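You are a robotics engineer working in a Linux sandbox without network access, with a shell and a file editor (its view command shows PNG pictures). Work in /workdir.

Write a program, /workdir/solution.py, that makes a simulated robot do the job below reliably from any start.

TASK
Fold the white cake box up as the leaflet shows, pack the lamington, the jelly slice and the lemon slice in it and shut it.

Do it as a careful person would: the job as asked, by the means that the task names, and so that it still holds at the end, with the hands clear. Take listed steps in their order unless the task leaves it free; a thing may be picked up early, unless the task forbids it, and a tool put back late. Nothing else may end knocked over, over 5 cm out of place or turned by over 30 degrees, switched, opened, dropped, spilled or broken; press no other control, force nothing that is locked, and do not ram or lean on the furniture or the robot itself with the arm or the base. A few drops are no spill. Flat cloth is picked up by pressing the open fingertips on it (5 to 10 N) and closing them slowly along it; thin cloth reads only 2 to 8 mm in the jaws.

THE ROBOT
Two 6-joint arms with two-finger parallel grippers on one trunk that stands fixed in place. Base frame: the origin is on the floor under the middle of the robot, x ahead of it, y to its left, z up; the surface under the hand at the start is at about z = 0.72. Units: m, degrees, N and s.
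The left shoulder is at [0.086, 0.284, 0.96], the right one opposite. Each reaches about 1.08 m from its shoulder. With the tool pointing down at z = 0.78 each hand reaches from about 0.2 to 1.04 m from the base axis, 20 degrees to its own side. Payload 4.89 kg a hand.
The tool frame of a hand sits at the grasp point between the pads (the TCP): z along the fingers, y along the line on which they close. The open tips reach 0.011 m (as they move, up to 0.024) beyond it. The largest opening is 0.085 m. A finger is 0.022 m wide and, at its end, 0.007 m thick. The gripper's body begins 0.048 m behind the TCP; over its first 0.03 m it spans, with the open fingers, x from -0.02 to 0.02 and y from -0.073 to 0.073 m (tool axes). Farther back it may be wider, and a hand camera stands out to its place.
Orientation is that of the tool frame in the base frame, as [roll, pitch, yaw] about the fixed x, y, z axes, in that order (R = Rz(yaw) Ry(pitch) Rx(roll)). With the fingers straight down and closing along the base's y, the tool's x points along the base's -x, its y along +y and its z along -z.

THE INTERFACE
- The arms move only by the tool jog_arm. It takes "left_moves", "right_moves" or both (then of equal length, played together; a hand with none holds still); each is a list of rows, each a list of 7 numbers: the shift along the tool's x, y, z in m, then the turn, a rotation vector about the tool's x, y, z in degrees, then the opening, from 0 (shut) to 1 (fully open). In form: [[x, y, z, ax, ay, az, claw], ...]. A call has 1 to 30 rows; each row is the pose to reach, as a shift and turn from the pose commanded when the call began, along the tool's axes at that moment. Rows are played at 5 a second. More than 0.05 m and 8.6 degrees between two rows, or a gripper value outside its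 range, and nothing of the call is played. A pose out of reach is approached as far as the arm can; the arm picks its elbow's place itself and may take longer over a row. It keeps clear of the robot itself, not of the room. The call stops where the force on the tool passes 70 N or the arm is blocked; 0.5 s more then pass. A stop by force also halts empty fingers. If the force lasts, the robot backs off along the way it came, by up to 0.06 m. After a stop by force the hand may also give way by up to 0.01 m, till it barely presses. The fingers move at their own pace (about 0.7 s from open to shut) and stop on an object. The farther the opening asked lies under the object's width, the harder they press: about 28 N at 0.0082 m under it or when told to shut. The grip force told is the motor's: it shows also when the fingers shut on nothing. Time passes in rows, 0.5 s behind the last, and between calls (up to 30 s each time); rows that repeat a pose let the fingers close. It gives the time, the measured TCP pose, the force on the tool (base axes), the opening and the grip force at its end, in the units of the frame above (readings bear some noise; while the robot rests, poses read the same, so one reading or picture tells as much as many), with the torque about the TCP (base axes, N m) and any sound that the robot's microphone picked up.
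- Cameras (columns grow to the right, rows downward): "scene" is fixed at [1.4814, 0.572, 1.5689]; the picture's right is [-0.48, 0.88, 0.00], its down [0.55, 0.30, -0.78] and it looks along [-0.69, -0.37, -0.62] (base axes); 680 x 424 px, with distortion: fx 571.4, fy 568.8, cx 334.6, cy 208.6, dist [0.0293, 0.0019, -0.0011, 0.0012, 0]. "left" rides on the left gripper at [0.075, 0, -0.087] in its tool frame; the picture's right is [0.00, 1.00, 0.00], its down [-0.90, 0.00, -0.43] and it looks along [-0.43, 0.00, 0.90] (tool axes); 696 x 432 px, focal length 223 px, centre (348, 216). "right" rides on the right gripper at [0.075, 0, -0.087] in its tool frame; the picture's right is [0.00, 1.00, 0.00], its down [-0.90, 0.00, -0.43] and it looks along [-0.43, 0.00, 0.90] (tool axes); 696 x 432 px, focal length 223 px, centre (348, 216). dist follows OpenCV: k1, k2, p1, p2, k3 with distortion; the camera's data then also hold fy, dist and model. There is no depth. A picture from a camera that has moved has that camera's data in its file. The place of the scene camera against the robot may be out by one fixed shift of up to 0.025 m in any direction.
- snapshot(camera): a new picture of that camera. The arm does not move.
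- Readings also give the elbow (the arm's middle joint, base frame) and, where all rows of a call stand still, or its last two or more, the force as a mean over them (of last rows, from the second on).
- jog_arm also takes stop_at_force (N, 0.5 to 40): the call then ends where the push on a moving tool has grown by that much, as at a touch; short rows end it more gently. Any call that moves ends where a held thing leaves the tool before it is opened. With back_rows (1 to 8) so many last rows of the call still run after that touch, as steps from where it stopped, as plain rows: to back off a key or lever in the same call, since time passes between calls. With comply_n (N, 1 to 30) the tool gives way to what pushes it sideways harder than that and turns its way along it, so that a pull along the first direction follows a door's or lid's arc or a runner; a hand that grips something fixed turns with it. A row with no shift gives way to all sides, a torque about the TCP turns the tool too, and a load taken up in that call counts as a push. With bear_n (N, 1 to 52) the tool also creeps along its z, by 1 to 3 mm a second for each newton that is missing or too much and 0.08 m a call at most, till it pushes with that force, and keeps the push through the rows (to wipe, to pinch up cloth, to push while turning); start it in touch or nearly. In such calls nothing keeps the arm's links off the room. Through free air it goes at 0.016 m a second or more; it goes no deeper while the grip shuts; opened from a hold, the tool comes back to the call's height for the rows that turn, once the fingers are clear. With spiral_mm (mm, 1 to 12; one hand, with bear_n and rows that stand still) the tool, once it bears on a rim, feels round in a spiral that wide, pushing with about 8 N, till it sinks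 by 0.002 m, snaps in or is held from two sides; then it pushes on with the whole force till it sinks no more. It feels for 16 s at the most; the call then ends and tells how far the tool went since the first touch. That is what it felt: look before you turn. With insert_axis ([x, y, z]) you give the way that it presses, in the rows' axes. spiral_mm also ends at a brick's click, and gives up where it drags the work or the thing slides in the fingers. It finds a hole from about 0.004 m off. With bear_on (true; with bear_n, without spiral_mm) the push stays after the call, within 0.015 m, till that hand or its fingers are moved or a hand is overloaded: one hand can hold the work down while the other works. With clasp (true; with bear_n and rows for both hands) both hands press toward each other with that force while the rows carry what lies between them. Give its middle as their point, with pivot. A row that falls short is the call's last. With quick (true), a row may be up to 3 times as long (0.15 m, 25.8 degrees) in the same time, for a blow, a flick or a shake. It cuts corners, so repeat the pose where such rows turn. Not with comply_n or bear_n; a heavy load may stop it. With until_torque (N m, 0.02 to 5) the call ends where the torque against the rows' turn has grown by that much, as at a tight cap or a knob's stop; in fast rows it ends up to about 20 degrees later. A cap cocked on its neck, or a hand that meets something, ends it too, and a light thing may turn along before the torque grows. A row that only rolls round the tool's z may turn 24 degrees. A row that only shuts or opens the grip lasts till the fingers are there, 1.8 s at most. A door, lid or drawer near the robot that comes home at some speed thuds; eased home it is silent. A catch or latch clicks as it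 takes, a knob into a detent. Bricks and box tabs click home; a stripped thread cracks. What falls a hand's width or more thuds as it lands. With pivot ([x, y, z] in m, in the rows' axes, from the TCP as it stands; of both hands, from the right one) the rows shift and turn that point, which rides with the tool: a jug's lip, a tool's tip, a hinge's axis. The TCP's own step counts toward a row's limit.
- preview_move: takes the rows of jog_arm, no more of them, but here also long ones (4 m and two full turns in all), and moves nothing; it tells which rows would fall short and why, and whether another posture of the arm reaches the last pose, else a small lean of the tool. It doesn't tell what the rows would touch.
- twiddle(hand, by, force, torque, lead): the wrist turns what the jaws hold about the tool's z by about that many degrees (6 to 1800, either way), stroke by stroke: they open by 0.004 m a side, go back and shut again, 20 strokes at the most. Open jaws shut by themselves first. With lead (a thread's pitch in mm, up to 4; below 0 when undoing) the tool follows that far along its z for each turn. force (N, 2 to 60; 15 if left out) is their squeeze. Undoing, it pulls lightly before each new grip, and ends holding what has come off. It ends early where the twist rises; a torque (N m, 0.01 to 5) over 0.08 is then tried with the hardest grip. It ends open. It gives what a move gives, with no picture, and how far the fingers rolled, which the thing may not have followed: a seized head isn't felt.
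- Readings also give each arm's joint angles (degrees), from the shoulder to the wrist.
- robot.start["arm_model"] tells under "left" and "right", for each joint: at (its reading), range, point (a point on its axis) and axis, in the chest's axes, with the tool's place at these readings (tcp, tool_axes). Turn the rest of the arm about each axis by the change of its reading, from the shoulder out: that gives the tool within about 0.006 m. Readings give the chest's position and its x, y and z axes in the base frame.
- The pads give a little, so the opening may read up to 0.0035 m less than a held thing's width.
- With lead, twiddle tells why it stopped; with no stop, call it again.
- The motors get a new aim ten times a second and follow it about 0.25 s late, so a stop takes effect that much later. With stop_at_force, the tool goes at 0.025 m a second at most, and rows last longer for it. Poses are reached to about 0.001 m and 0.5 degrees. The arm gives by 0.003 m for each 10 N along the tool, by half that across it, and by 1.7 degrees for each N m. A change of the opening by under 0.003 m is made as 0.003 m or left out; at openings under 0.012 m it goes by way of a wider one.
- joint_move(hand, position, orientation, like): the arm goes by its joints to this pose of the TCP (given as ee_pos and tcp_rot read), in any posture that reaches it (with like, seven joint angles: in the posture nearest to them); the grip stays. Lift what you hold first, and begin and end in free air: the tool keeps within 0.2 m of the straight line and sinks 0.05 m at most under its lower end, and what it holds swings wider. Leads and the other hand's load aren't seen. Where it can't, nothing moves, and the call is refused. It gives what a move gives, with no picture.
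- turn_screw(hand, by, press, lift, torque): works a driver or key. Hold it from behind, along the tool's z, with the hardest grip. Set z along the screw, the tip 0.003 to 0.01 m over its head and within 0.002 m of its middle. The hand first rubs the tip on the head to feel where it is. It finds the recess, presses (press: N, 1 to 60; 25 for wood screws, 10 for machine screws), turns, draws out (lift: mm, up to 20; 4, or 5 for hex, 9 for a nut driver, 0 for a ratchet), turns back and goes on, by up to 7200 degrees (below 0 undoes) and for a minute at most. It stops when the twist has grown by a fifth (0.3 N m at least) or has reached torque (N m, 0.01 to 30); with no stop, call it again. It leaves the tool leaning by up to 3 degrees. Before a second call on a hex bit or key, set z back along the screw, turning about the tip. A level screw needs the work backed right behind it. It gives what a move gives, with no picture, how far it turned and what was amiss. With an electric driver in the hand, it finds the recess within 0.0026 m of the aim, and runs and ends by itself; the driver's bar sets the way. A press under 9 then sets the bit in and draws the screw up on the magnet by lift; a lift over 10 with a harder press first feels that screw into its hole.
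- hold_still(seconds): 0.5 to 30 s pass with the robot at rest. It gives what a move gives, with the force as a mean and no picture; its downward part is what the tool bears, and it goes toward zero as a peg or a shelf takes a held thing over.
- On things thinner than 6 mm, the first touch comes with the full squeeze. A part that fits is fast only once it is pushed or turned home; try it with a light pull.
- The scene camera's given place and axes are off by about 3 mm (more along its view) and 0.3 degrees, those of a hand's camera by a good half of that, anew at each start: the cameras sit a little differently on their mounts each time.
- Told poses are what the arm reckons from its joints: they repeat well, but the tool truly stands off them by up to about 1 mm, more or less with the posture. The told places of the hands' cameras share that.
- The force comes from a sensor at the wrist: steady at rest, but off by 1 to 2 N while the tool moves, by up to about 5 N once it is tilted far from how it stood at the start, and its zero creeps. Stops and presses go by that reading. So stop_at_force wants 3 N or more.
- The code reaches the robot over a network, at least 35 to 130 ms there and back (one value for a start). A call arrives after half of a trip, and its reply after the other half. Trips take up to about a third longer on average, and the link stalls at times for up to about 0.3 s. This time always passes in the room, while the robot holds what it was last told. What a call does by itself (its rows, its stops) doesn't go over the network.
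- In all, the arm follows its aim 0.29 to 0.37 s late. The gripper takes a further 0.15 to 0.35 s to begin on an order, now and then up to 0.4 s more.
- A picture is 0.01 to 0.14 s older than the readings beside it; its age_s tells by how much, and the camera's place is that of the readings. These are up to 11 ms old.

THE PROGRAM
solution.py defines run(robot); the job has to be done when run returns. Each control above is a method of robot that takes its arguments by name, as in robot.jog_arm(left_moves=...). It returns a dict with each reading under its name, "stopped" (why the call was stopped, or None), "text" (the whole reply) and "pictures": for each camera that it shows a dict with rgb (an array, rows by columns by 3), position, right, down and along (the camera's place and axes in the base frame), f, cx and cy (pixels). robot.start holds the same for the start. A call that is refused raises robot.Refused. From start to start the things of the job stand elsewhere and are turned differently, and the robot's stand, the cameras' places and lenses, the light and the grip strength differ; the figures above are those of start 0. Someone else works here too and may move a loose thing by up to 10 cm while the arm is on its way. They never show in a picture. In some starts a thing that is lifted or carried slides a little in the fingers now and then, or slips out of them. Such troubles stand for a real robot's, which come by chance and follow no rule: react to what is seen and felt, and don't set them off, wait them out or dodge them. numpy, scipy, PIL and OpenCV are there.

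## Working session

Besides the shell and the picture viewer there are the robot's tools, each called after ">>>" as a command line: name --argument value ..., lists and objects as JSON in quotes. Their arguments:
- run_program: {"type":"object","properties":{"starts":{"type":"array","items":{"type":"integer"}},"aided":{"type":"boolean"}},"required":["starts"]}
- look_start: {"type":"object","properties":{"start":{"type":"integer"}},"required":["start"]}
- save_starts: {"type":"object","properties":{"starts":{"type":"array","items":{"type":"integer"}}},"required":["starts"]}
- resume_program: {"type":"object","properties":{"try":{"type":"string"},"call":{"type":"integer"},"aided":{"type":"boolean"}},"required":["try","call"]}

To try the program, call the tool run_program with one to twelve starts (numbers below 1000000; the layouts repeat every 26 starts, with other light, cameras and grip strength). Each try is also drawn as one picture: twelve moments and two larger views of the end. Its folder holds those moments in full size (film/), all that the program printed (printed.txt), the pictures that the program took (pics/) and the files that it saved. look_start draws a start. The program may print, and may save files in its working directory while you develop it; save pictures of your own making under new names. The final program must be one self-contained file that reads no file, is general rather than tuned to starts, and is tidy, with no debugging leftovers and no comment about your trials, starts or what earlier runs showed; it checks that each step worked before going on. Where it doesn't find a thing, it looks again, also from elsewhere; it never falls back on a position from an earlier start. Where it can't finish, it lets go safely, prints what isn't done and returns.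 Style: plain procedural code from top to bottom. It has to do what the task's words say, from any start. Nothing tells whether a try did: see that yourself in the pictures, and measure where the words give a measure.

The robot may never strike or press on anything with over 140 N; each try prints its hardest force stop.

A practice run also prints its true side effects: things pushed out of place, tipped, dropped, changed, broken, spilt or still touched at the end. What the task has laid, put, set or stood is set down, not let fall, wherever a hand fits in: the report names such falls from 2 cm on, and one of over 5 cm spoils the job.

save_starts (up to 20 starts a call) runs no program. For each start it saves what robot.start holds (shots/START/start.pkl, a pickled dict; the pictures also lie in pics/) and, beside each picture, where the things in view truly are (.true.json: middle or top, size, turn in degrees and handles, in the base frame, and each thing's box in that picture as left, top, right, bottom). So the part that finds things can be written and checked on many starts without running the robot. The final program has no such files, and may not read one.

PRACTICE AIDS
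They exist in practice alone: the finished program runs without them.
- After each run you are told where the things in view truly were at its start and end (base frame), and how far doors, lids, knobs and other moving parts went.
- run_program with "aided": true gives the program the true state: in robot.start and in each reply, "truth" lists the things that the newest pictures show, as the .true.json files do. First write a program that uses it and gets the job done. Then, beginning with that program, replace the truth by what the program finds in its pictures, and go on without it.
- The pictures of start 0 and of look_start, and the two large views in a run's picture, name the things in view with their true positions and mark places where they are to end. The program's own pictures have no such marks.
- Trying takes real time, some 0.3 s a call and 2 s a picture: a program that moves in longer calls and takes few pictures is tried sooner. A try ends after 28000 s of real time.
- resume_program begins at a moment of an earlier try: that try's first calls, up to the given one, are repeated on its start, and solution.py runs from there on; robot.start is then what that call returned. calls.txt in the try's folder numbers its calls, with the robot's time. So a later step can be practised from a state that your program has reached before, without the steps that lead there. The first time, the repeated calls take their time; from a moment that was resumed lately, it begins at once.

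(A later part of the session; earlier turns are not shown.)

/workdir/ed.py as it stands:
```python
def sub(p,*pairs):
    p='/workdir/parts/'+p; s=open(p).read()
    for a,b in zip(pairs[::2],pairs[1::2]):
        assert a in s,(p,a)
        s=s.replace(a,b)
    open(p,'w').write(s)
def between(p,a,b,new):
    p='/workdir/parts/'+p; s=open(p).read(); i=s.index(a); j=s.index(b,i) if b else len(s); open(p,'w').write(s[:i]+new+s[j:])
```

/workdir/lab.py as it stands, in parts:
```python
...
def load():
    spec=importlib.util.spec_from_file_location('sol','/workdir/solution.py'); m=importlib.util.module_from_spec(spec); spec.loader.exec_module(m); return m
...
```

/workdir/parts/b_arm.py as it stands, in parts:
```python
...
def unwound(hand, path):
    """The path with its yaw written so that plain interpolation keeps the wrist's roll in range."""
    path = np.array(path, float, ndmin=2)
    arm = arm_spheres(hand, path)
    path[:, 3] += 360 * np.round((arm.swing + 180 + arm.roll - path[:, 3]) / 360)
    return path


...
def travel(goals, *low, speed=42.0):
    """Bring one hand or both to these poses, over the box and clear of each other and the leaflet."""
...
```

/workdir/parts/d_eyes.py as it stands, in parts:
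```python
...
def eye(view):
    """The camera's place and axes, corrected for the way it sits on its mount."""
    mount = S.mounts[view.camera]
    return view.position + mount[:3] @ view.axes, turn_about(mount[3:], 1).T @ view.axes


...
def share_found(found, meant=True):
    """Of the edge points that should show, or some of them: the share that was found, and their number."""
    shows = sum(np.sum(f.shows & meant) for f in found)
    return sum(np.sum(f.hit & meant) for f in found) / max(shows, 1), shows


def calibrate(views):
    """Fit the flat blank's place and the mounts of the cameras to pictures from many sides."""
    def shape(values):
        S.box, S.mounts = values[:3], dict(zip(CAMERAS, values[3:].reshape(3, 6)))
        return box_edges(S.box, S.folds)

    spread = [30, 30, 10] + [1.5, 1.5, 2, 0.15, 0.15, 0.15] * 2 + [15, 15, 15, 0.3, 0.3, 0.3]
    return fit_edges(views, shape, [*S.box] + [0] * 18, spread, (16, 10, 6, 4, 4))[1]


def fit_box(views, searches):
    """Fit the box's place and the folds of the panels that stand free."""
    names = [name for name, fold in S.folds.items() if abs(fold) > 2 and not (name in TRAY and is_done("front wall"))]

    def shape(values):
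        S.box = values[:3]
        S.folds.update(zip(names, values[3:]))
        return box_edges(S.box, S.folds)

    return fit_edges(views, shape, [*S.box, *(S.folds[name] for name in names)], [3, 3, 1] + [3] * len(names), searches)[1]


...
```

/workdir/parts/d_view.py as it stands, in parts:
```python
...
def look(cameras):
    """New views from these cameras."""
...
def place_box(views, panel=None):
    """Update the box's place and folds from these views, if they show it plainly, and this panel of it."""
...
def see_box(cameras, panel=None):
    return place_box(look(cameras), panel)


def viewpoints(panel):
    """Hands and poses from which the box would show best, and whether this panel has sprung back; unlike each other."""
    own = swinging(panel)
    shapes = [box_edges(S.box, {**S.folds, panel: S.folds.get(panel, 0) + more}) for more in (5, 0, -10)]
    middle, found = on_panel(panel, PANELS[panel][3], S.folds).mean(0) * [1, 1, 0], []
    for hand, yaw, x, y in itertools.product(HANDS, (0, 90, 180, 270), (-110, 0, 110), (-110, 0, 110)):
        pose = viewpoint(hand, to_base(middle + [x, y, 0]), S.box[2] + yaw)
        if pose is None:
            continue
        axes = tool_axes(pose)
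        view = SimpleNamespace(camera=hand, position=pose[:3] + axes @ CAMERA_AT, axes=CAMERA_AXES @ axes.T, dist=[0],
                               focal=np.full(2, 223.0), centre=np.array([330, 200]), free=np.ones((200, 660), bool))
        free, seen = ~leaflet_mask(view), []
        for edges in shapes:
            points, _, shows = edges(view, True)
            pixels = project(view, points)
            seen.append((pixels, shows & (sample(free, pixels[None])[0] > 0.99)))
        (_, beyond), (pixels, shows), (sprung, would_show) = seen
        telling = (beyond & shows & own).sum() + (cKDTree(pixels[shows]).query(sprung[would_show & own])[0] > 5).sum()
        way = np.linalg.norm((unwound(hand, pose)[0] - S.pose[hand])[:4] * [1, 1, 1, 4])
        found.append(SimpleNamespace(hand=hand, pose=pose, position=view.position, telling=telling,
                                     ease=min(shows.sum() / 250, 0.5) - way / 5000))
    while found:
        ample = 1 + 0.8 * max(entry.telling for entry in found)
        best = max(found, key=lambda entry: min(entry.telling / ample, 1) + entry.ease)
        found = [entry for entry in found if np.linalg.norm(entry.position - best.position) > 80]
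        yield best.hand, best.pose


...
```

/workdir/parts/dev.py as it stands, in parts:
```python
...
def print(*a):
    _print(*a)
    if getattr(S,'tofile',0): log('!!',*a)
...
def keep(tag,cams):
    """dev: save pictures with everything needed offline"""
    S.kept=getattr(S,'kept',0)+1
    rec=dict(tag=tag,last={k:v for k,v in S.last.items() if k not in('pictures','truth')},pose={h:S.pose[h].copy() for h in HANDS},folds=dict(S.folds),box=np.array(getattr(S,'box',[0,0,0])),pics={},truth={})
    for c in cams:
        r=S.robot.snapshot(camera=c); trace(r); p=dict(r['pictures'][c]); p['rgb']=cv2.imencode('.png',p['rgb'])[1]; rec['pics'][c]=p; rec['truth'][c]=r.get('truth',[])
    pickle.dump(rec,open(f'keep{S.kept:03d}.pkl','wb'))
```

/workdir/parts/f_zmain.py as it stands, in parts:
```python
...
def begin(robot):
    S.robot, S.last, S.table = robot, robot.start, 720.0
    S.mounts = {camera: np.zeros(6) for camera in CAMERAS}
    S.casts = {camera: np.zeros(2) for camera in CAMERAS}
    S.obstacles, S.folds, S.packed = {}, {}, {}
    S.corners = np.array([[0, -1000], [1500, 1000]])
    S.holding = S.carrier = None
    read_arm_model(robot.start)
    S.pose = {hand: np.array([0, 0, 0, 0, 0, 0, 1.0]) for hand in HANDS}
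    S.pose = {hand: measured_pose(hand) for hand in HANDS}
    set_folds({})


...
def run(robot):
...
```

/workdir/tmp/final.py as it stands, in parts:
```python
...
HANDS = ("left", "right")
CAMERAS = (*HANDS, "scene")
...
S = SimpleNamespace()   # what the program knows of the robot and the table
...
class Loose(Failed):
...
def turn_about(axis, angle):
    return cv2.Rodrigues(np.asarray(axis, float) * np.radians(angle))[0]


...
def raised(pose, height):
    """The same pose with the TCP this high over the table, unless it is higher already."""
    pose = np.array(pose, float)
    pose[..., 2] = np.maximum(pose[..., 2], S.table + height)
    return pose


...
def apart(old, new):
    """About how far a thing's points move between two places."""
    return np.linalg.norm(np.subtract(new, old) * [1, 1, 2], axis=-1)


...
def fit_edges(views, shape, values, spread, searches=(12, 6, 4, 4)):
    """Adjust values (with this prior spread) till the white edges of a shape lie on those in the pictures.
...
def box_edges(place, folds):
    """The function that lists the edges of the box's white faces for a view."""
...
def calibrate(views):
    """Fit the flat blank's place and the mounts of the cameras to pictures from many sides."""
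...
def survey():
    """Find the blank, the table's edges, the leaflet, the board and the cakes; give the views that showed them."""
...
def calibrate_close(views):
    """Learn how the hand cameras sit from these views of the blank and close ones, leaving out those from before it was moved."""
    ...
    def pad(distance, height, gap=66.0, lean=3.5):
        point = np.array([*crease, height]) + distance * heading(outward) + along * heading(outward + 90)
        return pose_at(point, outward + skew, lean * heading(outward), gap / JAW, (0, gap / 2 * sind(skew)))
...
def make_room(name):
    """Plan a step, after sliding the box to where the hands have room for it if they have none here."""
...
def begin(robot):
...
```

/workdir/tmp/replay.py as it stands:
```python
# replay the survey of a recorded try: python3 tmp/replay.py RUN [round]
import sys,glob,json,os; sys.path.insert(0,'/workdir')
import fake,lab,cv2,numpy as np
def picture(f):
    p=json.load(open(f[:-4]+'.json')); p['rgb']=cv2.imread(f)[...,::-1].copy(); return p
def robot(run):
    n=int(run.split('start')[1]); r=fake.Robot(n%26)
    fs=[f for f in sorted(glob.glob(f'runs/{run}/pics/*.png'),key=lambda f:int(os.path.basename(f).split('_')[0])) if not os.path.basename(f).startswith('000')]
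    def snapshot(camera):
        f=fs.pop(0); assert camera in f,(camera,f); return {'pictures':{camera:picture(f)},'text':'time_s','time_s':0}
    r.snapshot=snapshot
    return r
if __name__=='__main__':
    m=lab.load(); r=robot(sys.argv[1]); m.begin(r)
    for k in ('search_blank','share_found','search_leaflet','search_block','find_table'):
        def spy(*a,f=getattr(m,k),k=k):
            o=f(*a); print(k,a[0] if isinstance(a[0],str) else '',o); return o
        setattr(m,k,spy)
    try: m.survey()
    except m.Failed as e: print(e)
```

View /workdir/tmp/m.png

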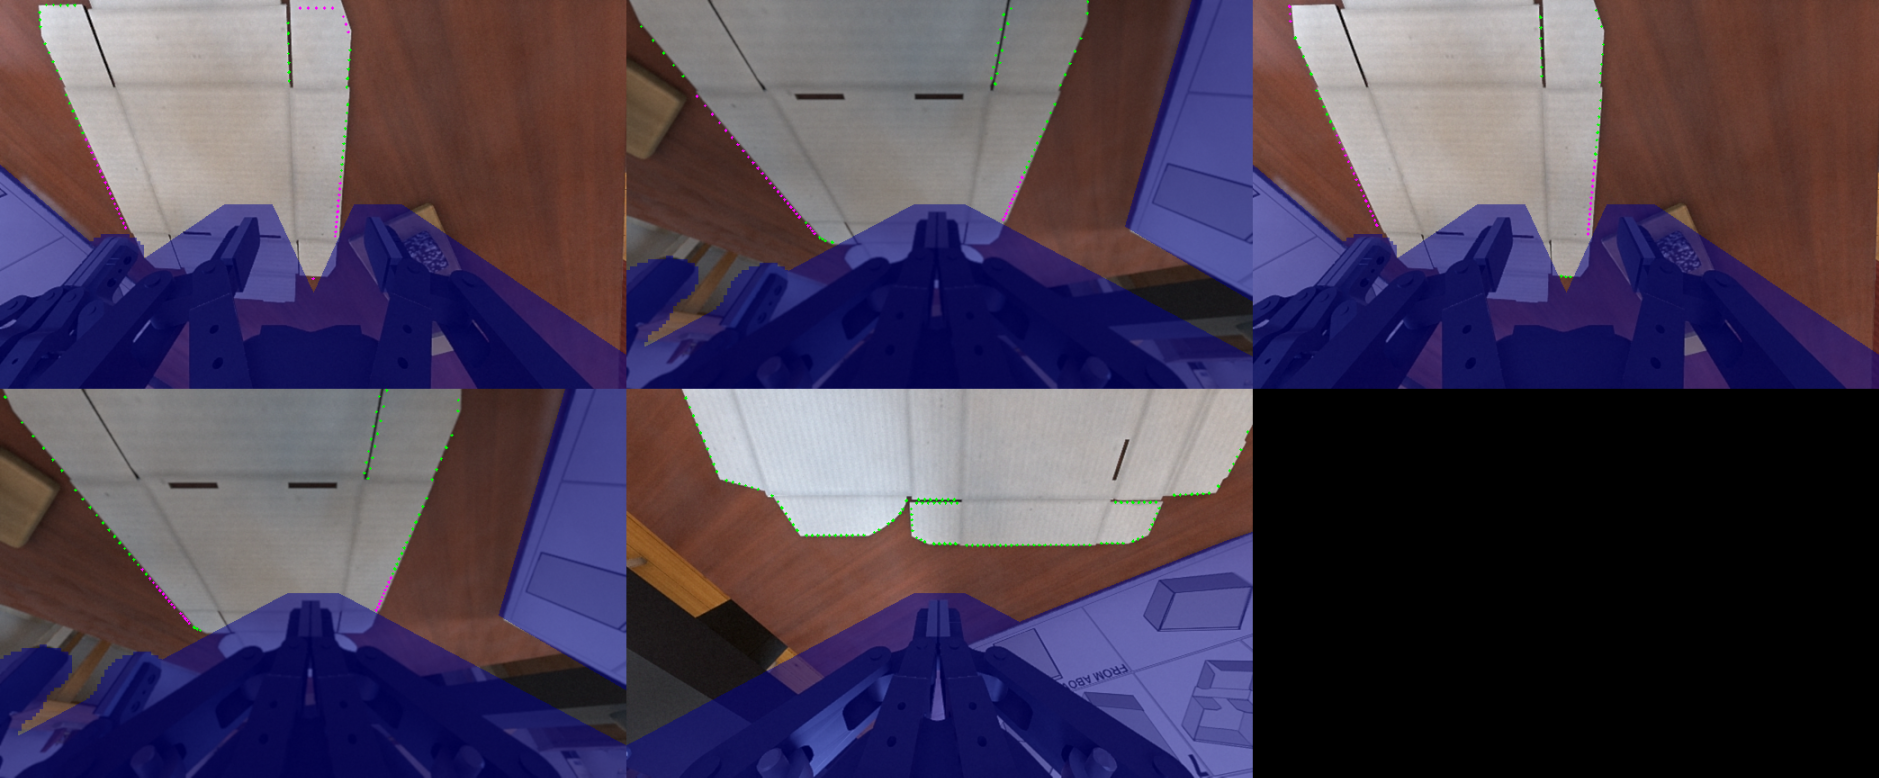

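```bash
cd /workdir && cat > tmp/rp3.py <<'E'
import sys; sys.path.insert(0,'/workdir'); sys.path.insert(0,'/workdir/tmp')
import replay,lab,numpy as np,pickle
m=lab.load(); S=m.S; S.nock=1; r=replay.robot(sys.argv[1]); m.Spy=lambda r:r; S.kept=0; m.begin(r); m.trace=lambda *a:0; m.log=lambda *a:0
cal=m.calibrate; keep={}
def spy(views):
    found=cal(views); keep['V']=views; keep['F']=found
    print('cal',S.box,{k:v.round(2).tolist() for k,v in S.mounts.items()})
    print('   ',[(v.camera[0],int(f.shows.sum()),int(f.hit.sum()),float(np.sqrt(np.nanmean(f.offsets**2)).round(2))) for v,f in zip(views,found)]); return found
m.calibrate=spy
m.calibrate_close(m.survey())
pickle.dump((keep,S.box,S.mounts),open('tmp/cal.pkl','wb'))
E
OMP_NUM_THREADS=1 python3 tmp/rp3.py 051_start120; for k in 028_right 040_right 039_left; do cat runs/051_start120/pics/$k.json; echo; done; cat runs/051_start120/pics/000_right.json; echo;  OMP_NUM_THREADS=1 python3 tmp/rp3.py 051_start112 | tail -2;  OMP_NUM_THREADS=1 python3 tmp/rp3.py 051_start114 | tail -2; python3 - <<'E'
import pickle,glob,numpy as np
M=[(f[7:-4],c,pickle.load(open(f,'rb'))['mounts'][c]) for f in glob.glob('tmp/sv_*.pkl') for c in ('left','right')]
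A=np.array([x[2] for x in M]); np.set_printoptions(precision=2,suppress=True); print(A.mean(0),A.std(0),np.abs(A).max(0))
E
```

```text
cal [672.3  44.6 -30.3] {'left': [-0.41, 0.56, 1.47, 0.07, 0.12, 0.04], 'right': [4.72, 0.17, -2.6, -0.26, -0.25, 0.1], 'scene': [9.08, 13.0, -4.64, 0.05, -0.22, 0.25]}
    [('l', 130, 130, 0.3), ('r', 146, 144, 0.62), ('l', 128, 128, 0.22), ('r', 36, 36, 0.43), ('l', 121, 120, 0.36), ('r', 49, 21, 2.08), ('l', 89, 89, 0.42), ('r', 88, 88, 0.47), ('s', 209, 208, 0.22)]
cal [671.9  44.1 -30.4] {'left': [0.13, 0.83, 1.04, 0.09, 0.04, 0.13], 'right': [4.82, -1.95, -0.73, -0.36, -0.13, 0.08], 'scene': [7.8, 13.05, -4.28, 0.07, -0.17, 0.36]}
    [('l', 130, 130, 0.36), ('r', 145, 143, 0.74), ('l', 128, 128, 0.34), ('r', 36, 36, 0.78), ('l', 121, 120, 0.44), ('r', 48, 38, 1.66), ('l', 89, 89, 0.62), ('r', 88, 88, 0.27), ('s', 209, 208, 0.22), ('l', 115, 115, 0.37), ('l', 102, 102, 0.25), ('l', 122, 121, 0.56), ('r', 114, 114, 0.6), ('r', 103, 96, 1.15), ('r', 122, 5, 3.52), ('s', 209, 208, 0.21)]
{"position": [0.6372, 0.1046, 0.9668], "right": [1.0, 0.0019, -0.0009], "down": [0.0021, -0.9046, 0.4263], "along": [-0.0001, -0.4263, -0.9046], "f": 222.7, "cx": 348.0, "cy": 216.0, "age_s": 0.041}
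{"position": [0.7704, -0.0662, 0.8775], "right": [-0.5073, -0.8618, 0.0009], "down": [-0.582, 0.3434, 0.7372], "along": [-0.6356, 0.3734, -0.6757], "f": 222.7, "cx": 348.0, "cy": 216.0, "age_s": 0.043}
{"position": [0.6652, 0.1818, 0.9217], "right": [0.501, 0.863, -0.0654], "down": [0.7949, -0.4289, 0.4292], "along": [0.3424, -0.2671, -0.9008], "f": 222.7, "cx": 348.0, "cy": 216.0, "age_s": 0.041}
{"position": [0.5206, -0.1229, 1.143], "right": [0.0002, 1.0, 0.0006], "down": [0.9034, -0.0004, 0.4287], "along": [0.4287, 0.0004, -0.9034], "f": 222.7, "cx": 348.0, "cy": 216.0, "age_s": 0.027}
cal [685.3  87.4 275.1] {'left': [-1.06, 0.32, 0.19, -0.11, 0.03, 0.02], 'right': [2.69, -0.05, 0.71, 0.11, -0.22, -0.13], 'scene': [11.26, 6.03, 5.84, 0.04, 0.27, -0.25]}
    [('l', 114, 114, 0.37), ('r', 147, 145, 0.4), ('l', 134, 134, 0.39), ('r', 18, 18, 0.73), ('l', 123, 123, 0.29), ('r', 40, 39, 0.83), ('l', 114, 114, 0.5), ('r', 86, 86, 0.36), ('s', 208, 208, 0.13), ('l', 92, 92, 0.21), ('l', 146, 145, 0.33), ('l', 86, 86, 0.19), ('s', 208, 208, 0.13)]
cal [743.6  -9.8 -72.6] {'left': [0.55, -0.07, -0.95, -0.05, 0.02, -0.11], 'right': [-0.83, -2.39, -3.18, -0.35, 0.14, -0.01], 'scene': [18.52, 4.18, 3.76, 0.42, -0.08, -0.28]}
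    [('l', 101, 101, 0.41), ('r', 117, 116, 0.34), ('l', 106, 106, 0.4), ('r', 67, 66, 1.03), ('l', 111, 111, 0.77), ('r', 70, 70, 0.83), ('l', 133, 133, 0.31), ('r', 118, 118, 0.48), ('s', 208, 208, 0.13), ('l', 89, 89, 0.47), ('l', 139, 139, 0.26), ('l', 90, 90, 0.41), ('r', 90, 40, 2.22), ('r', 138, 137, 0.34), ('r', 89, 89, 0.61), ('s', 208, 208, 0.14)]
[ 0.37 -0.37  0.2  -0.06  0.    0.01] [1.57 1.   2.48 0.09 0.13 0.12] [4.84 2.76 7.01 0.36 0.38 0.42]
```

```bash
cd /workdir && cat > tmp/rp4.py <<'E'
import sys; sys.path.insert(0,'/workdir'); sys.path.insert(0,'/workdir/tmp')
import replay,lab,numpy as np,pickle,copy
m=lab.load(); S=m.S; S.nock=1; r=replay.robot(sys.argv[1]); m.Spy=lambda r:r; S.kept=0; m.begin(r); m.trace=lambda *a:0; m.log=lambda *a:0
np.set_printoptions(precision=2,suppress=True)
V=[]; mk=m.make_view
def spy(c,p): v=mk(c,p); v.age=p['age_s']; v.pose=S.pose.get(c); V.append(v); return v
m.make_view=spy
m.calibrate_close(m.survey())
L=[v for v in V if v.camera=='left']; m.calibrate(L); box=S.box.copy(); print(box,S.mounts['left'])
for v in V:
    if v.camera=='scene': continue
    p0,a0=v.position.copy(),v.axes.copy(); S.mounts={c:np.zeros(6) for c in m.CAMERAS}
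    def shape(x):
        v.position=p0+x[:3]; v.axes=a0@m.turn_about(x[3:],1).T; return m.box_edges(box,S.folds)
    x,f=m.fit_edges([v],shape,np.zeros(6),[8,8,8,.2,.2,.2],(16,10,6,4,4)); f=f[0]
    print(v.camera[0],v.pose[:6].round(),'age',v.age,'n',f.shows.sum(),f.hit.sum(),'rms %.2f'%np.sqrt(np.nanmean(f.offsets**2)),'base shift',x[:3],'cam',x[:3]@a0.T,'turn',x[3:])
E
OMP_NUM_THREADS=1 python3 tmp/rp4.py 051_start120; OMP_NUM_THREADS=1 python3 tmp/rp4.py 051_start114
```

```text
[672.42  44.13 -30.33] [0.48 0.8  1.23 0.09 0.04 0.03]
l [ 450.  260. 1060.  180.    0.    0.] age 0.028 n 130 130 rms 0.16 base shift [ 2.29 -0.62 -1.71] cam [-0.62  1.34  2.53] turn [ 0.1   0.09 -0.03]
r [ 450. -260. 1060.  180.    0.    0.] age 0.042 n 146 144 rms 0.34 base shift [ 4.38  4.55 -0.26] cam [4.54 3.84 2.12] turn [-0.   -0.01  0.04]
l [ 620.  260. 1060.   90.    0.    0.] age 0.042 n 128 128 rms 0.12 base shift [ 1.2  -1.6  -1.96] cam [1.2  0.6  2.46] turn [ 0.02  0.08 -0.  ]
r [ 620. -260. 1060.  270.    0.    0.] age 0.024 n 36 36 rms 0.10 base shift [0.12 2.56 0.13] cam [-0.11  2.36  1.  ] turn [ 0.01 -0.    0.03]
l [ 620.  260. 1060.  270.    0.    0.] age 0.022 n 121 120 rms 0.31 base shift [ 0.06 -0.04 -1.61] cam [-0.07 -0.73  1.44] turn [ 0.03  0.12 -0.  ]
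r [ 620. -260. 1060.   90.    0.    0.] age 0.026 n 50 50 rms 0.10 base shift [3.12 1.68 2.49] cam [ 3.12 -0.43 -2.97] turn [ 0.   -0.03  0.08]
l [ 760.  230. 1060.  180.  -15.    0.] age 0.023 n 89 89 rms 0.09 base shift [-0.22  0.04 -1.35] cam [ 0.04 -1.05  0.88] turn [0.04 0.01 0.03]
r [ 760. -230. 1060.  180.  -15.    0.] age 0.028 n 89 89 rms 0.09 base shift [ 1.72  3.94 -0.12] cam [3.94 1.24 1.21] turn [-0.02 -0.03  0.07]
l [638.  30. 880.  90.   0.   0.] age 0.03 n 115 115 rms 0.23 base shift [ 1.38 -1.24 -0.85] cam [1.38 0.76 1.3 ] turn [ 0.13  0.07 -0.  ]
l [673.  65. 880. 180.   0.   0.] age 0.048 n 102 102 rms 0.21 base shift [ 1.76 -0.4  -0.51] cam [-0.39  1.38  1.21] turn [0.18 0.12 0.02]
l [638. 100. 880. 270.   0.   0.] age 0.049 n 122 121 rms 0.21 base shift [-0.81  0.55 -0.93] cam [0.81 0.1  1.08] turn [ 0.1   0.01 -0.03]
r [638.  30. 880.  90.   0.   0.] age 0.041 n 114 114 rms 0.24 base shift [3.97 0.71 0.07] cam [ 3.97 -0.61 -0.37] turn [-0.   -0.1   0.09]
r [673.  65. 880. 180.   0.   0.] age 0.039 n 101 101 rms 0.23 base shift [ 3.18  2.02 -0.17] cam [2.03 2.8  1.51] turn [0.12 0.03 0.2 ]
r [638. 100. 880. 270.   0.   0.] age 0.053 n 120 119 rms 0.25 base shift [ 0.21  1.89 -0.08] cam [-0.21  1.67  0.88] turn [ 0.   -0.09  0.09]
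[742.85  -9.27 -72.66] [ 0.32 -0.3  -1.28 -0.03  0.04 -0.02]
l [ 450.  260. 1060.  180.    0.    0.] age 0.124 n 101 101 rms 0.13 base shift [ 0.83 -0.1   0.08] cam [-0.1   0.78  0.28] turn [-0.03 -0.02  0.01]
r [ 450. -260. 1060.  180.    0.    0.] age 0.111 n 117 116 rms 0.30 base shift [-2.83  0.39  2.96] cam [ 0.39 -1.27 -3.9 ] turn [ 0.11 -0.14 -0.05]
l [ 620.  260. 1060.   90.    0.    0.] age 0.123 n 106 106 rms 0.14 base shift [ 1.01 -0.18  0.16] cam [ 1.    0.23 -0.07] turn [0.01 0.01 0.02]
r [ 620. -260. 1060.  270.    0.    0.] age 0.123 n 68 68 rms 0.07 base shift [-2.3   2.43  2.74] cam [ 2.31  3.37 -1.42] turn [ 0.03  0.   -0.01]
l [ 620.  260. 1060.  270.    0.    0.] age 0.11 n 112 112 rms 0.13 base shift [-0.38 -1.07  0.44] cam [ 0.38 -0.77 -0.86] turn [-0.03 -0.02  0.05]
r [ 620. -260. 1060.   90.    0.    0.] age 0.133 n 71 71 rms 0.10 base shift [-2.65  2.47  2.41] cam [-2.65 -1.19 -3.24] turn [-0.    0.01 -0.  ]
l [ 760.  230. 1060.  180.  -15.    0.] age 0.119 n 133 133 rms 0.11 base shift [-0.86  0.37 -0.04] cam [ 0.37 -0.68 -0.53] turn [-0.02 -0.02 -0.  ]
r [ 760. -230. 1060.  180.  -15.    0.] age 0.119 n 118 118 rms 0.08 base shift [-3.03  2.24  2.47] cam [ 2.23 -0.7  -3.85] turn [-0.06 -0.04 -0.02]
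l [732.  -6. 880.  90.   0.   0.] age 0.138 n 89 89 rms 0.17 base shift [0.46 0.81 1.05] cam [ 0.46 -0.28 -1.3 ] turn [0.06 0.05 0.01]
l [767.  29. 880. 180.   0.   0.] age 0.121 n 138 138 rms 0.22 base shift [-0.86  1.01  0.9 ] cam [ 1.01 -0.39 -1.18] turn [-0.03 -0.02  0.05]
l [732.  64. 880. 270.   0.   0.] age 0.137 n 90 90 rms 0.11 base shift [-0.84 -0.1   1.31] cam [ 0.83  0.47 -1.23] turn [-0.04 -0.04  0.01]
r [732.  -6. 880.  90.   0.   0.] age 0.109 n 90 90 rms 0.18 base shift [-2.94  1.47  1.85] cam [-2.94 -0.53 -2.3 ] turn [-0.15 -0.01  0.  ]
r [767.  29. 880. 180.   0.   0.] age 0.125 n 139 139 rms 0.23 base shift [-3.48 -0.23  1.85] cam [-0.25 -2.35 -3.16] turn [ 0.11 -0.16  0.02]
r [732.  64. 880. 270.   0.   0.] age 0.131 n 90 90 rms 0.11 base shift [-1.52  0.26  2.1 ] cam [ 1.52  1.13 -1.8 ] turn [ 0.11  0.01 -0.02]
```

```bash
cd /workdir && grep -n "see_box\|S\.mounts\|_ee_pos\|view\.position\|find_box" parts/[a-f]*.py; cat parts/f_lid.py | sed -n '/^def shut_lid/,$p'; sed -n 1,40p parts/a_head.py
```

```text
parts/b_arm.py:128:    pose = [*(1000 * np.array(S.last[hand + "_ee_pos"])), yaw, hinge[1] * tilt, -hinge[0] * tilt, S.pose[hand][6]]
parts/d_eyes.py:32:        centres, radii = arm.centres[0, first:] - view.position, arm.radii[first:] + (25 if view.camera == "scene" else 5)
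parts/d_eyes.py:46:    mount = S.mounts[view.camera]
parts/d_eyes.py:47:    return view.position + mount[:3] @ view.axes, turn_about(mount[3:], 1).T @ view.axes
parts/d_eyes.py:104:            slack = 1.2 + 1.2 * view.focal[0] / np.linalg.norm(points - view.position, axis=1)
parts/d_eyes.py:265:        S.box, S.mounts = values[:3], dict(zip(CAMERAS, values[3:].reshape(3, 6)))
parts/d_view.py:132:def see_box(cameras, panel=None):
parts/d_view.py:156:        found.append(SimpleNamespace(hand=hand, pose=pose, position=view.position, telling=telling,
parts/d_view.py:165:def find_box(panel=None):
parts/dev.py:25:    if extra and 'left_ee_pos' in r: log('   >>',extra)
parts/e_fold.py:101:        if not see_box(HANDS):
parts/e_fold.py:102:            find_box()
parts/e_fold.py:106:            if press(choice.holder, hold, push) and see_box([choice.worker]) and apart(planned, S.box) < 12:
parts/e_fold.py:117:    find_box(name)
parts/f_pack.py:178:        if not (see_box(HANDS) or see_box(CAMERAS)) or apart(box, S.box) > 15:
parts/f_pack.py:189:        find_box()
parts/f_room.py:89:    if not see_box([hand]):
parts/f_room.py:90:        find_box()
parts/f_room.py:106:    if not (pinch and see_box([hand])):
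parts/f_room.py:107:        find_box()
parts/f_zmain.py:51:            find_box(panel)
parts/f_zmain.py:60:    S.mounts = {camera: np.zeros(6) for camera in CAMERAS}
def shut_lid(name):
    """Bring the lid over with its wings inside the sides, tuck the flap in behind the front wall and press it home."""
    hand, style = set_up(name, 30)
    over, tuck, down = shutting_paths(*style)
    glide([{hand: over[0]}])
    stroke(hand, over[1:], step=10.0)
    note("  over", force(hand), truth_folds())
    stroke(hand, tuck[:1] * 2)
    stroke(hand, tuck[1:])
    note("  tuck", force(hand), truth_folds())
    stroke(hand, down)
    dwell(4)
    note("  down", force(hand), truth_folds())
    stroke(hand, [raised(down[-1], 150)], step=10.0)
    finish(name, SHUT)
"""Fold the cake box as its leaflet shows, pack the three cakes and shut the lid.

Lengths are in mm and angles in degrees, except where the robot's own metres are converted.
The box frame has its origin on the table under the middle of the box's floor, X toward the
front wall, Y to the left of that and Z up.  A pose of a hand is the 7-vector
[x, y, z, yaw, lean_x, lean_y, grip] in the base frame: the TCP, the bearing of the side that
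carries the camera, the lean of the wrist away from the vertical, and the opening (0 to 1).
"""
import itertools
import re
from types import SimpleNamespace

import cv2
import numpy as np
from scipy import optimize
from scipy.spatial import cKDTree
from scipy.spatial.transform import Rotation

HANDS = ("left", "right")
CAMERAS = (*HANDS, "scene")
UP = np.array([0.0, 0.0, 1.0])

# The blank.
CARD = 3.0          # thickness
HALF_X = 86.5       # floor, middle to the creases of the front and back walls
HALF_Y = 81.5       # floor, middle to the creases of the sides
WALL = 53.0         # height of the walls
EAR_X = 83.0        # middle of a side to the crease of an ear
TOP = 6.8           # width of the front wall's top
INNER = 50.0        # inner wall without its tabs
LID = 163.0
LID_HALF = 77.0
WING = 44.0
FLAP = 43.0
NOSE_X = -HALF_X - WALL - LID   # crease of the flap in the flat blank

S = SimpleNamespace()   # what the program knows of the robot and the table


class Failed(Exception):
```

```bash
cd /workdir && python3 - <<'E'
from ed import *
sub('b_arm.py','''    pose = [*(1000 * np.array(S.last[hand + "_ee_pos"])), yaw, hinge[1] * tilt, -hinge[0] * tilt, S.pose[hand][6]]
    return unwound(hand, pose)[0]''','''    position = 1000 * np.array(S.last[hand + "_ee_pos"]) + S.offsets[hand]
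    return unwound(hand, [*position, yaw, hinge[1] * tilt, -hinge[0] * tilt, S.pose[hand][6]])[0]''')
sub('d_eyes.py','''corrected for the way it sits on its mount."""''','''corrected for the way it sits on its mount and for the offset of its arm."""''',
'view.position + mount[:3] @ view.axes,','view.position + S.offsets[view.camera] + mount[:3] @ view.axes,')
between('d_eyes.py','def calibrate(views):','def fit_box','''def calibrate(views):
    """Fit the flat blank's place, the mounts of the cameras and how far each arm stands off its readings, to many views."""
    def shape(values):
        S.box, S.mounts = values[:3], dict(zip(CAMERAS, values[3:21].reshape(3, 6)))
        S.offsets = dict(zip(CAMERAS, np.pad(values[21:].reshape(2, 2), (0, 1))))
        return box_edges(S.box, S.folds)

    before = S.offsets
    spread = [30, 30, 10] + [1.5, 1.5, 2, 0.15, 0.15, 0.15] * 2 + [15, 15, 15, 0.3, 0.3, 0.3] + [1.0] * 4
    _, found = fit_edges(views, shape, [*S.box] + [0] * 22, spread, (16, 10, 6, 4, 4))
    for hand in HANDS:
        S.pose[hand][:3] += S.offsets[hand] - before[hand]
    return found


''')
between('d_view.py','def see_box(','def viewpoints','''def see_box(cameras):
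    """Update the box's place from these cameras, together or singly; tell whether it is known well enough to go on.

    Where they miss the box a second time at a place at which other views have shown it since, the fault lies with them.
    """
    views, missed = look(cameras), S.missed.pop(tuple(cameras), None)
    if place_box(views) or len(views) > 1 and any(place_box([view]) for view in views):
        return True
    if missed is not None and apart(missed, S.box) < 5:
        return True
    S.missed[tuple(cameras)] = S.box
    return False


''')
sub('f_zmain.py','''    S.obstacles, S.folds, S.packed = {}, {}, {}''','''    S.offsets = {camera: np.zeros(3) for camera in CAMERAS}
    S.obstacles, S.folds, S.packed, S.missed = {}, {}, {}, {}''')
E
sh res.sh; cat > tmp/calreg.py <<'E'
import sys,glob,os; sys.path.insert(0,'/workdir'); sys.path.insert(0,'/workdir/tmp')
import replay,lab,numpy as np,pickle
from multiprocessing import Pool
np.set_printoptions(precision=1,suppress=True)
def one(run):
    m=lab.load(); S=m.S; S.nock=1; r=replay.robot(run); m.Spy=lambda r:r; S.kept=0; m.begin(r); m.trace=lambda *a:0; m.log=lambda *a:0
    cal=m.calibrate; keep={}
    def spy(views): found=cal(views); keep['V']=views; keep['F']=found; return found
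    m.calibrate=spy; m.find_cake=lambda n:True
    try: ok=m.calibrate_close(m.survey())
    except Exception as e: return f'{run} {e!r}'[:90]
    V,F=keep['V'],keep['F']; rms=[np.sqrt(np.nanmean(f.offsets**2)) for v,f in zip(V,F) if v.camera!='scene']; sh=[f.hit.sum()/max(f.shows.sum(),1) for f in F]
    s=f"{run[4:]:9s} n{len(V)} worst share {min(sh):.2f} rms max {np.nanmax(rms):.2f} close {np.round(rms[8:],2).tolist()} off {S.offsets['left'][:2]}{S.offsets['right'][:2]}"
    try:
        m.slide_box=lambda *a:1/0; c=m.make_room('left side'); m.travel({c.holder:m.raised(c.hold,105),c.worker:m.raised(c.start,S.over)})
        s+=' first %.2f/%d'%m.share_found(m.fit_box(m.look(m.HANDS),(10,6,4)))
    except Exception as e: pass
    return s
if __name__=='__main__':
    for l in Pool(2).imap(one,[d.split('/')[1] for p in sys.argv[1:] for d in sorted(glob.glob(f'runs/{p}*'))]): print(l,flush=True)
E
time OMP_NUM_THREADS=1 python3 tmp/calreg.py 051 049
```

```text
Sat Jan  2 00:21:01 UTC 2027
start107  n16 worst share 1.00 rms max 0.66 close [0.21, 0.27, 0.35, 0.26, 0.29, 0.32] off [ 0.9 -1.3][-1.   1.2] first 1.00/162
start109  n16 worst share 0.00 rms max 0.74 close [0.29, 0.26, 0.23, 0.31, 0.21, 0.33] off [-0.4  0.5][ 0.3 -0.4] first 1.00/167
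start110  n16 worst share 0.00 rms max 0.55 close [0.5, 0.26, 0.36, 0.38, 0.29, 0.36] off [-0.3 -0.8][0.3 0.7] first 1.00/166
start112  n16 worst share 0.99 rms max 0.86 close [0.24, 0.35, 0.21, 0.22, 0.48, 0.14] off [ 0.4 -0.7][-0.4  0.7] first 1.00/167
start114  n16 worst share 0.99 rms max 0.61 close [0.32, 0.31, 0.22, 0.45, 0.3, 0.17] off [ 1.2 -0.7][-1.2  0.6] first 0.98/179
start115  n16 worst share 0.00 rms max 0.46 close [0.26, 0.32, 0.22, 0.17, 0.28, 0.29] off [0.7 0.3][-0.7 -0.3] first 1.00/159
start117  n16 worst share 0.00 rms max 1.07 close [0.49, 0.3, 0.26, 0.24, 0.2, 0.28] off [0.7 0.9][-0.6 -0.8] first 1.00/208
start118  n16 worst share 0.99 rms max 0.50 close [0.29, 0.26, 0.25, 0.23, 0.29, 0.3] off [ 0.9 -0.6][-0.9  0.5] first 1.00/153
start119  n16 worst share 0.00 rms max 0.59 close [0.28, 0.28, 0.35, 0.26, 0.27, 0.28] off [-0.5  0.1][ 0.5 -0.1] first 1.00/160
start120  n16 worst share 0.99 rms max 0.66 close [0.35, 0.3, 0.32, 0.28, 0.35, 0.34] off [-1.4 -0.7][1.3 0.6] first 1.00/154
start122  n16 worst share 0.00 rms max 0.57 close [0.28, 0.35, 0.39, 0.57, 0.21, 0.24] off [1.  0.4][-1.  -0.3] first 1.00/151
start152  n16 worst share 0.98 rms max 0.75 close [0.33, 0.29, 0.39, 0.23, 0.25, 0.28] off [-0.2 -0.6][0.2 0.6] first 1.00/155
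start104  n16 worst share 0.96 rms max 1.11 close [0.31, 0.23, 0.25, 0.38, 0.21, 0.34] off [0.4 0.4][-0.3 -0.4] first 0.99/186
start105  n16 worst share 0.99 rms max 0.63 close [0.24, 0.19, 0.25, 0.3, 0.19, 0.33] off [ 0.9 -1. ][-0.9  0.9] first 1.00/160
start106  n16 worst share 0.98 rms max 0.66 close [0.35, 0.23, 0.29, 0.48, 0.22, 0.4] off [-0.   0.4][ 0.  -0.4] first 1.00/156
start108  n16 worst share 0.80 rms max 1.52 close [0.25, 0.28, 0.23, 0.26, 0.36, 0.21] off [-0.1 -0.4][0.1 0.3] first 0.99/192
start111  n16 worst share 0.00 rms max 0.53 close [0.28, 0.2, 0.23, 0.34, 0.28, 0.35] off [ 0.4 -0.3][-0.4  0.2] first 1.00/163
start113  n16 worst share 0.00 rms max 0.45 close [0.33, 0.28, 0.39, 0.25, 0.42, 0.38] off [ 0.6 -0.2][-0.5  0.2] first 1.00/170
049_start115 AssertionError(('left', 'runs/049_start115/pics/022_right.png'))
start116  n16 worst share 0.00 rms max 0.69 close [0.23, 0.32, 0.29, 0.3, 0.23, 0.69] off [-0.1  0.2][ 0.2 -0.2] first 1.00/146
start117  n16 worst share 0.00 rms max 1.08 close [0.24, 0.34, 0.23, 0.25, 0.21, 0.28] off [0.7 0.8][-0.7 -0.8] first 1.00/210
start126  n16 worst share 0.99 rms max 0.84 close [0.28, 0.37, 0.31, 0.28, 0.3, 0.35] off [-0.3  0.6][ 0.4 -0.6] first 1.00/154
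start128  n16 worst share 0.99 rms max 1.22 close [0.3, 0.25, 0.35, 0.25, 0.21, 0.36] off [ 1.1 -0. ][-1. -0.] first 1.00/145/workdir/tmp/calreg.py:12: RuntimeWarning: Mean of empty slice
  V,F=keep['V'],keep['F']; rms=[np.sqrt(np.nanmean(f.offsets**2)) for v,f in zip(V,F) if v.camera!='scene']; sh=[f.hit.sum()/max(f.shows.sum(),1) for f in F]
/workdir/tmp/calreg.py:12: RuntimeWarning: Mean of empty slice
  V,F=keep['V'],keep['F']; rms=[np.sqrt(np.nanmean(f.offsets**2)) for v,f in zip(V,F) if v.camera!='scene']; sh=[f.hit.sum()/max(f.shows.sum(),1) for f in F]

real	3m28.095s
user	5m54.866s
sys	0m39.969s
```

```bash
cd /workdir && ls && cat final.py && cat res.sh && wc -l parts/*.py
```

```text
__pycache__
crop.py
ed.py
exp.py
fake.py
final.py
lab.py
lib0.py
mk.sh
mont.py
parts
pics
res.sh
runs
shots
solution.py
start0
tmp
world.py
# builds the tidy solution.py from parts/ (drops the dev calls)
import ast,glob,re,sys
files=['parts/a_head.py','parts/b_arm.py','parts/c_box.py',*sorted(glob.glob('parts/d_*.py')),'parts/e_fold.py',*sorted(glob.glob('parts/f_*.py'))]
src=''.join(open(f).read() for f in files); lines=src.split('\n'); drop=set()
DEV={'note','trace','report','report_cake','checkpoint','show'}
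def dev(n):
    if isinstance(n,ast.Expr) and isinstance(n.value,ast.Call) and getattr(n.value.func,'id','') in DEV: return True
    if isinstance(n,ast.FunctionDef) and n.name in DEV: return True
    return isinstance(n,ast.If) and not n.orelse and all(map(dev,n.body))
for n in ast.walk(ast.parse(src)):
    if dev(n): drop|=set(range(n.lineno-1,n.end_lineno+(1 if isinstance(n,ast.FunctionDef) else 0)))
out='\n'.join(l for i,l in enumerate(lines) if i not in drop).replace('from scipy import optimize\n','')
open(sys.argv[1] if len(sys.argv)>1 else 'solution.py','w').write(out); compile(out,'x','exec'); print(len(out.split('\n')),'lines')
# usage: sh res.sh RUN CALL [extra python]  -> solution.py resumes there; no args -> plain
cd /workdir
if [ -z "$1" ]; then : > exp.py; else
python3 - "$@" <<'PY'
import sys,base64,zlib
b=base64.b64encode(zlib.compress(open(f'runs/{sys.argv[1]}/ck{int(sys.argv[2]):03d}.pkl','rb').read())).decode()
open('exp.py','w').write(f"_run=run\ndef run(robot):\n    resume(robot,'{b}')\n    {sys.argv[3] if len(sys.argv)>3 else 'pass'}\n    _run(robot)\n")
PY
fi
sh mk.sh
   138 parts/a_head.py
   316 parts/b_arm.py
    85 parts/c_box.py
   297 parts/d_eyes.py
   150 parts/d_things.py
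   232 parts/d_view.py
    58 parts/dev.py
     1 parts/dev_model.py
    38 parts/dev_truth.py
   342 parts/e_fold.py
   101 parts/f_lid.py
   196 parts/f_pack.py
   121 parts/f_room.py
   100 parts/f_zmain.py
  2175 total
```

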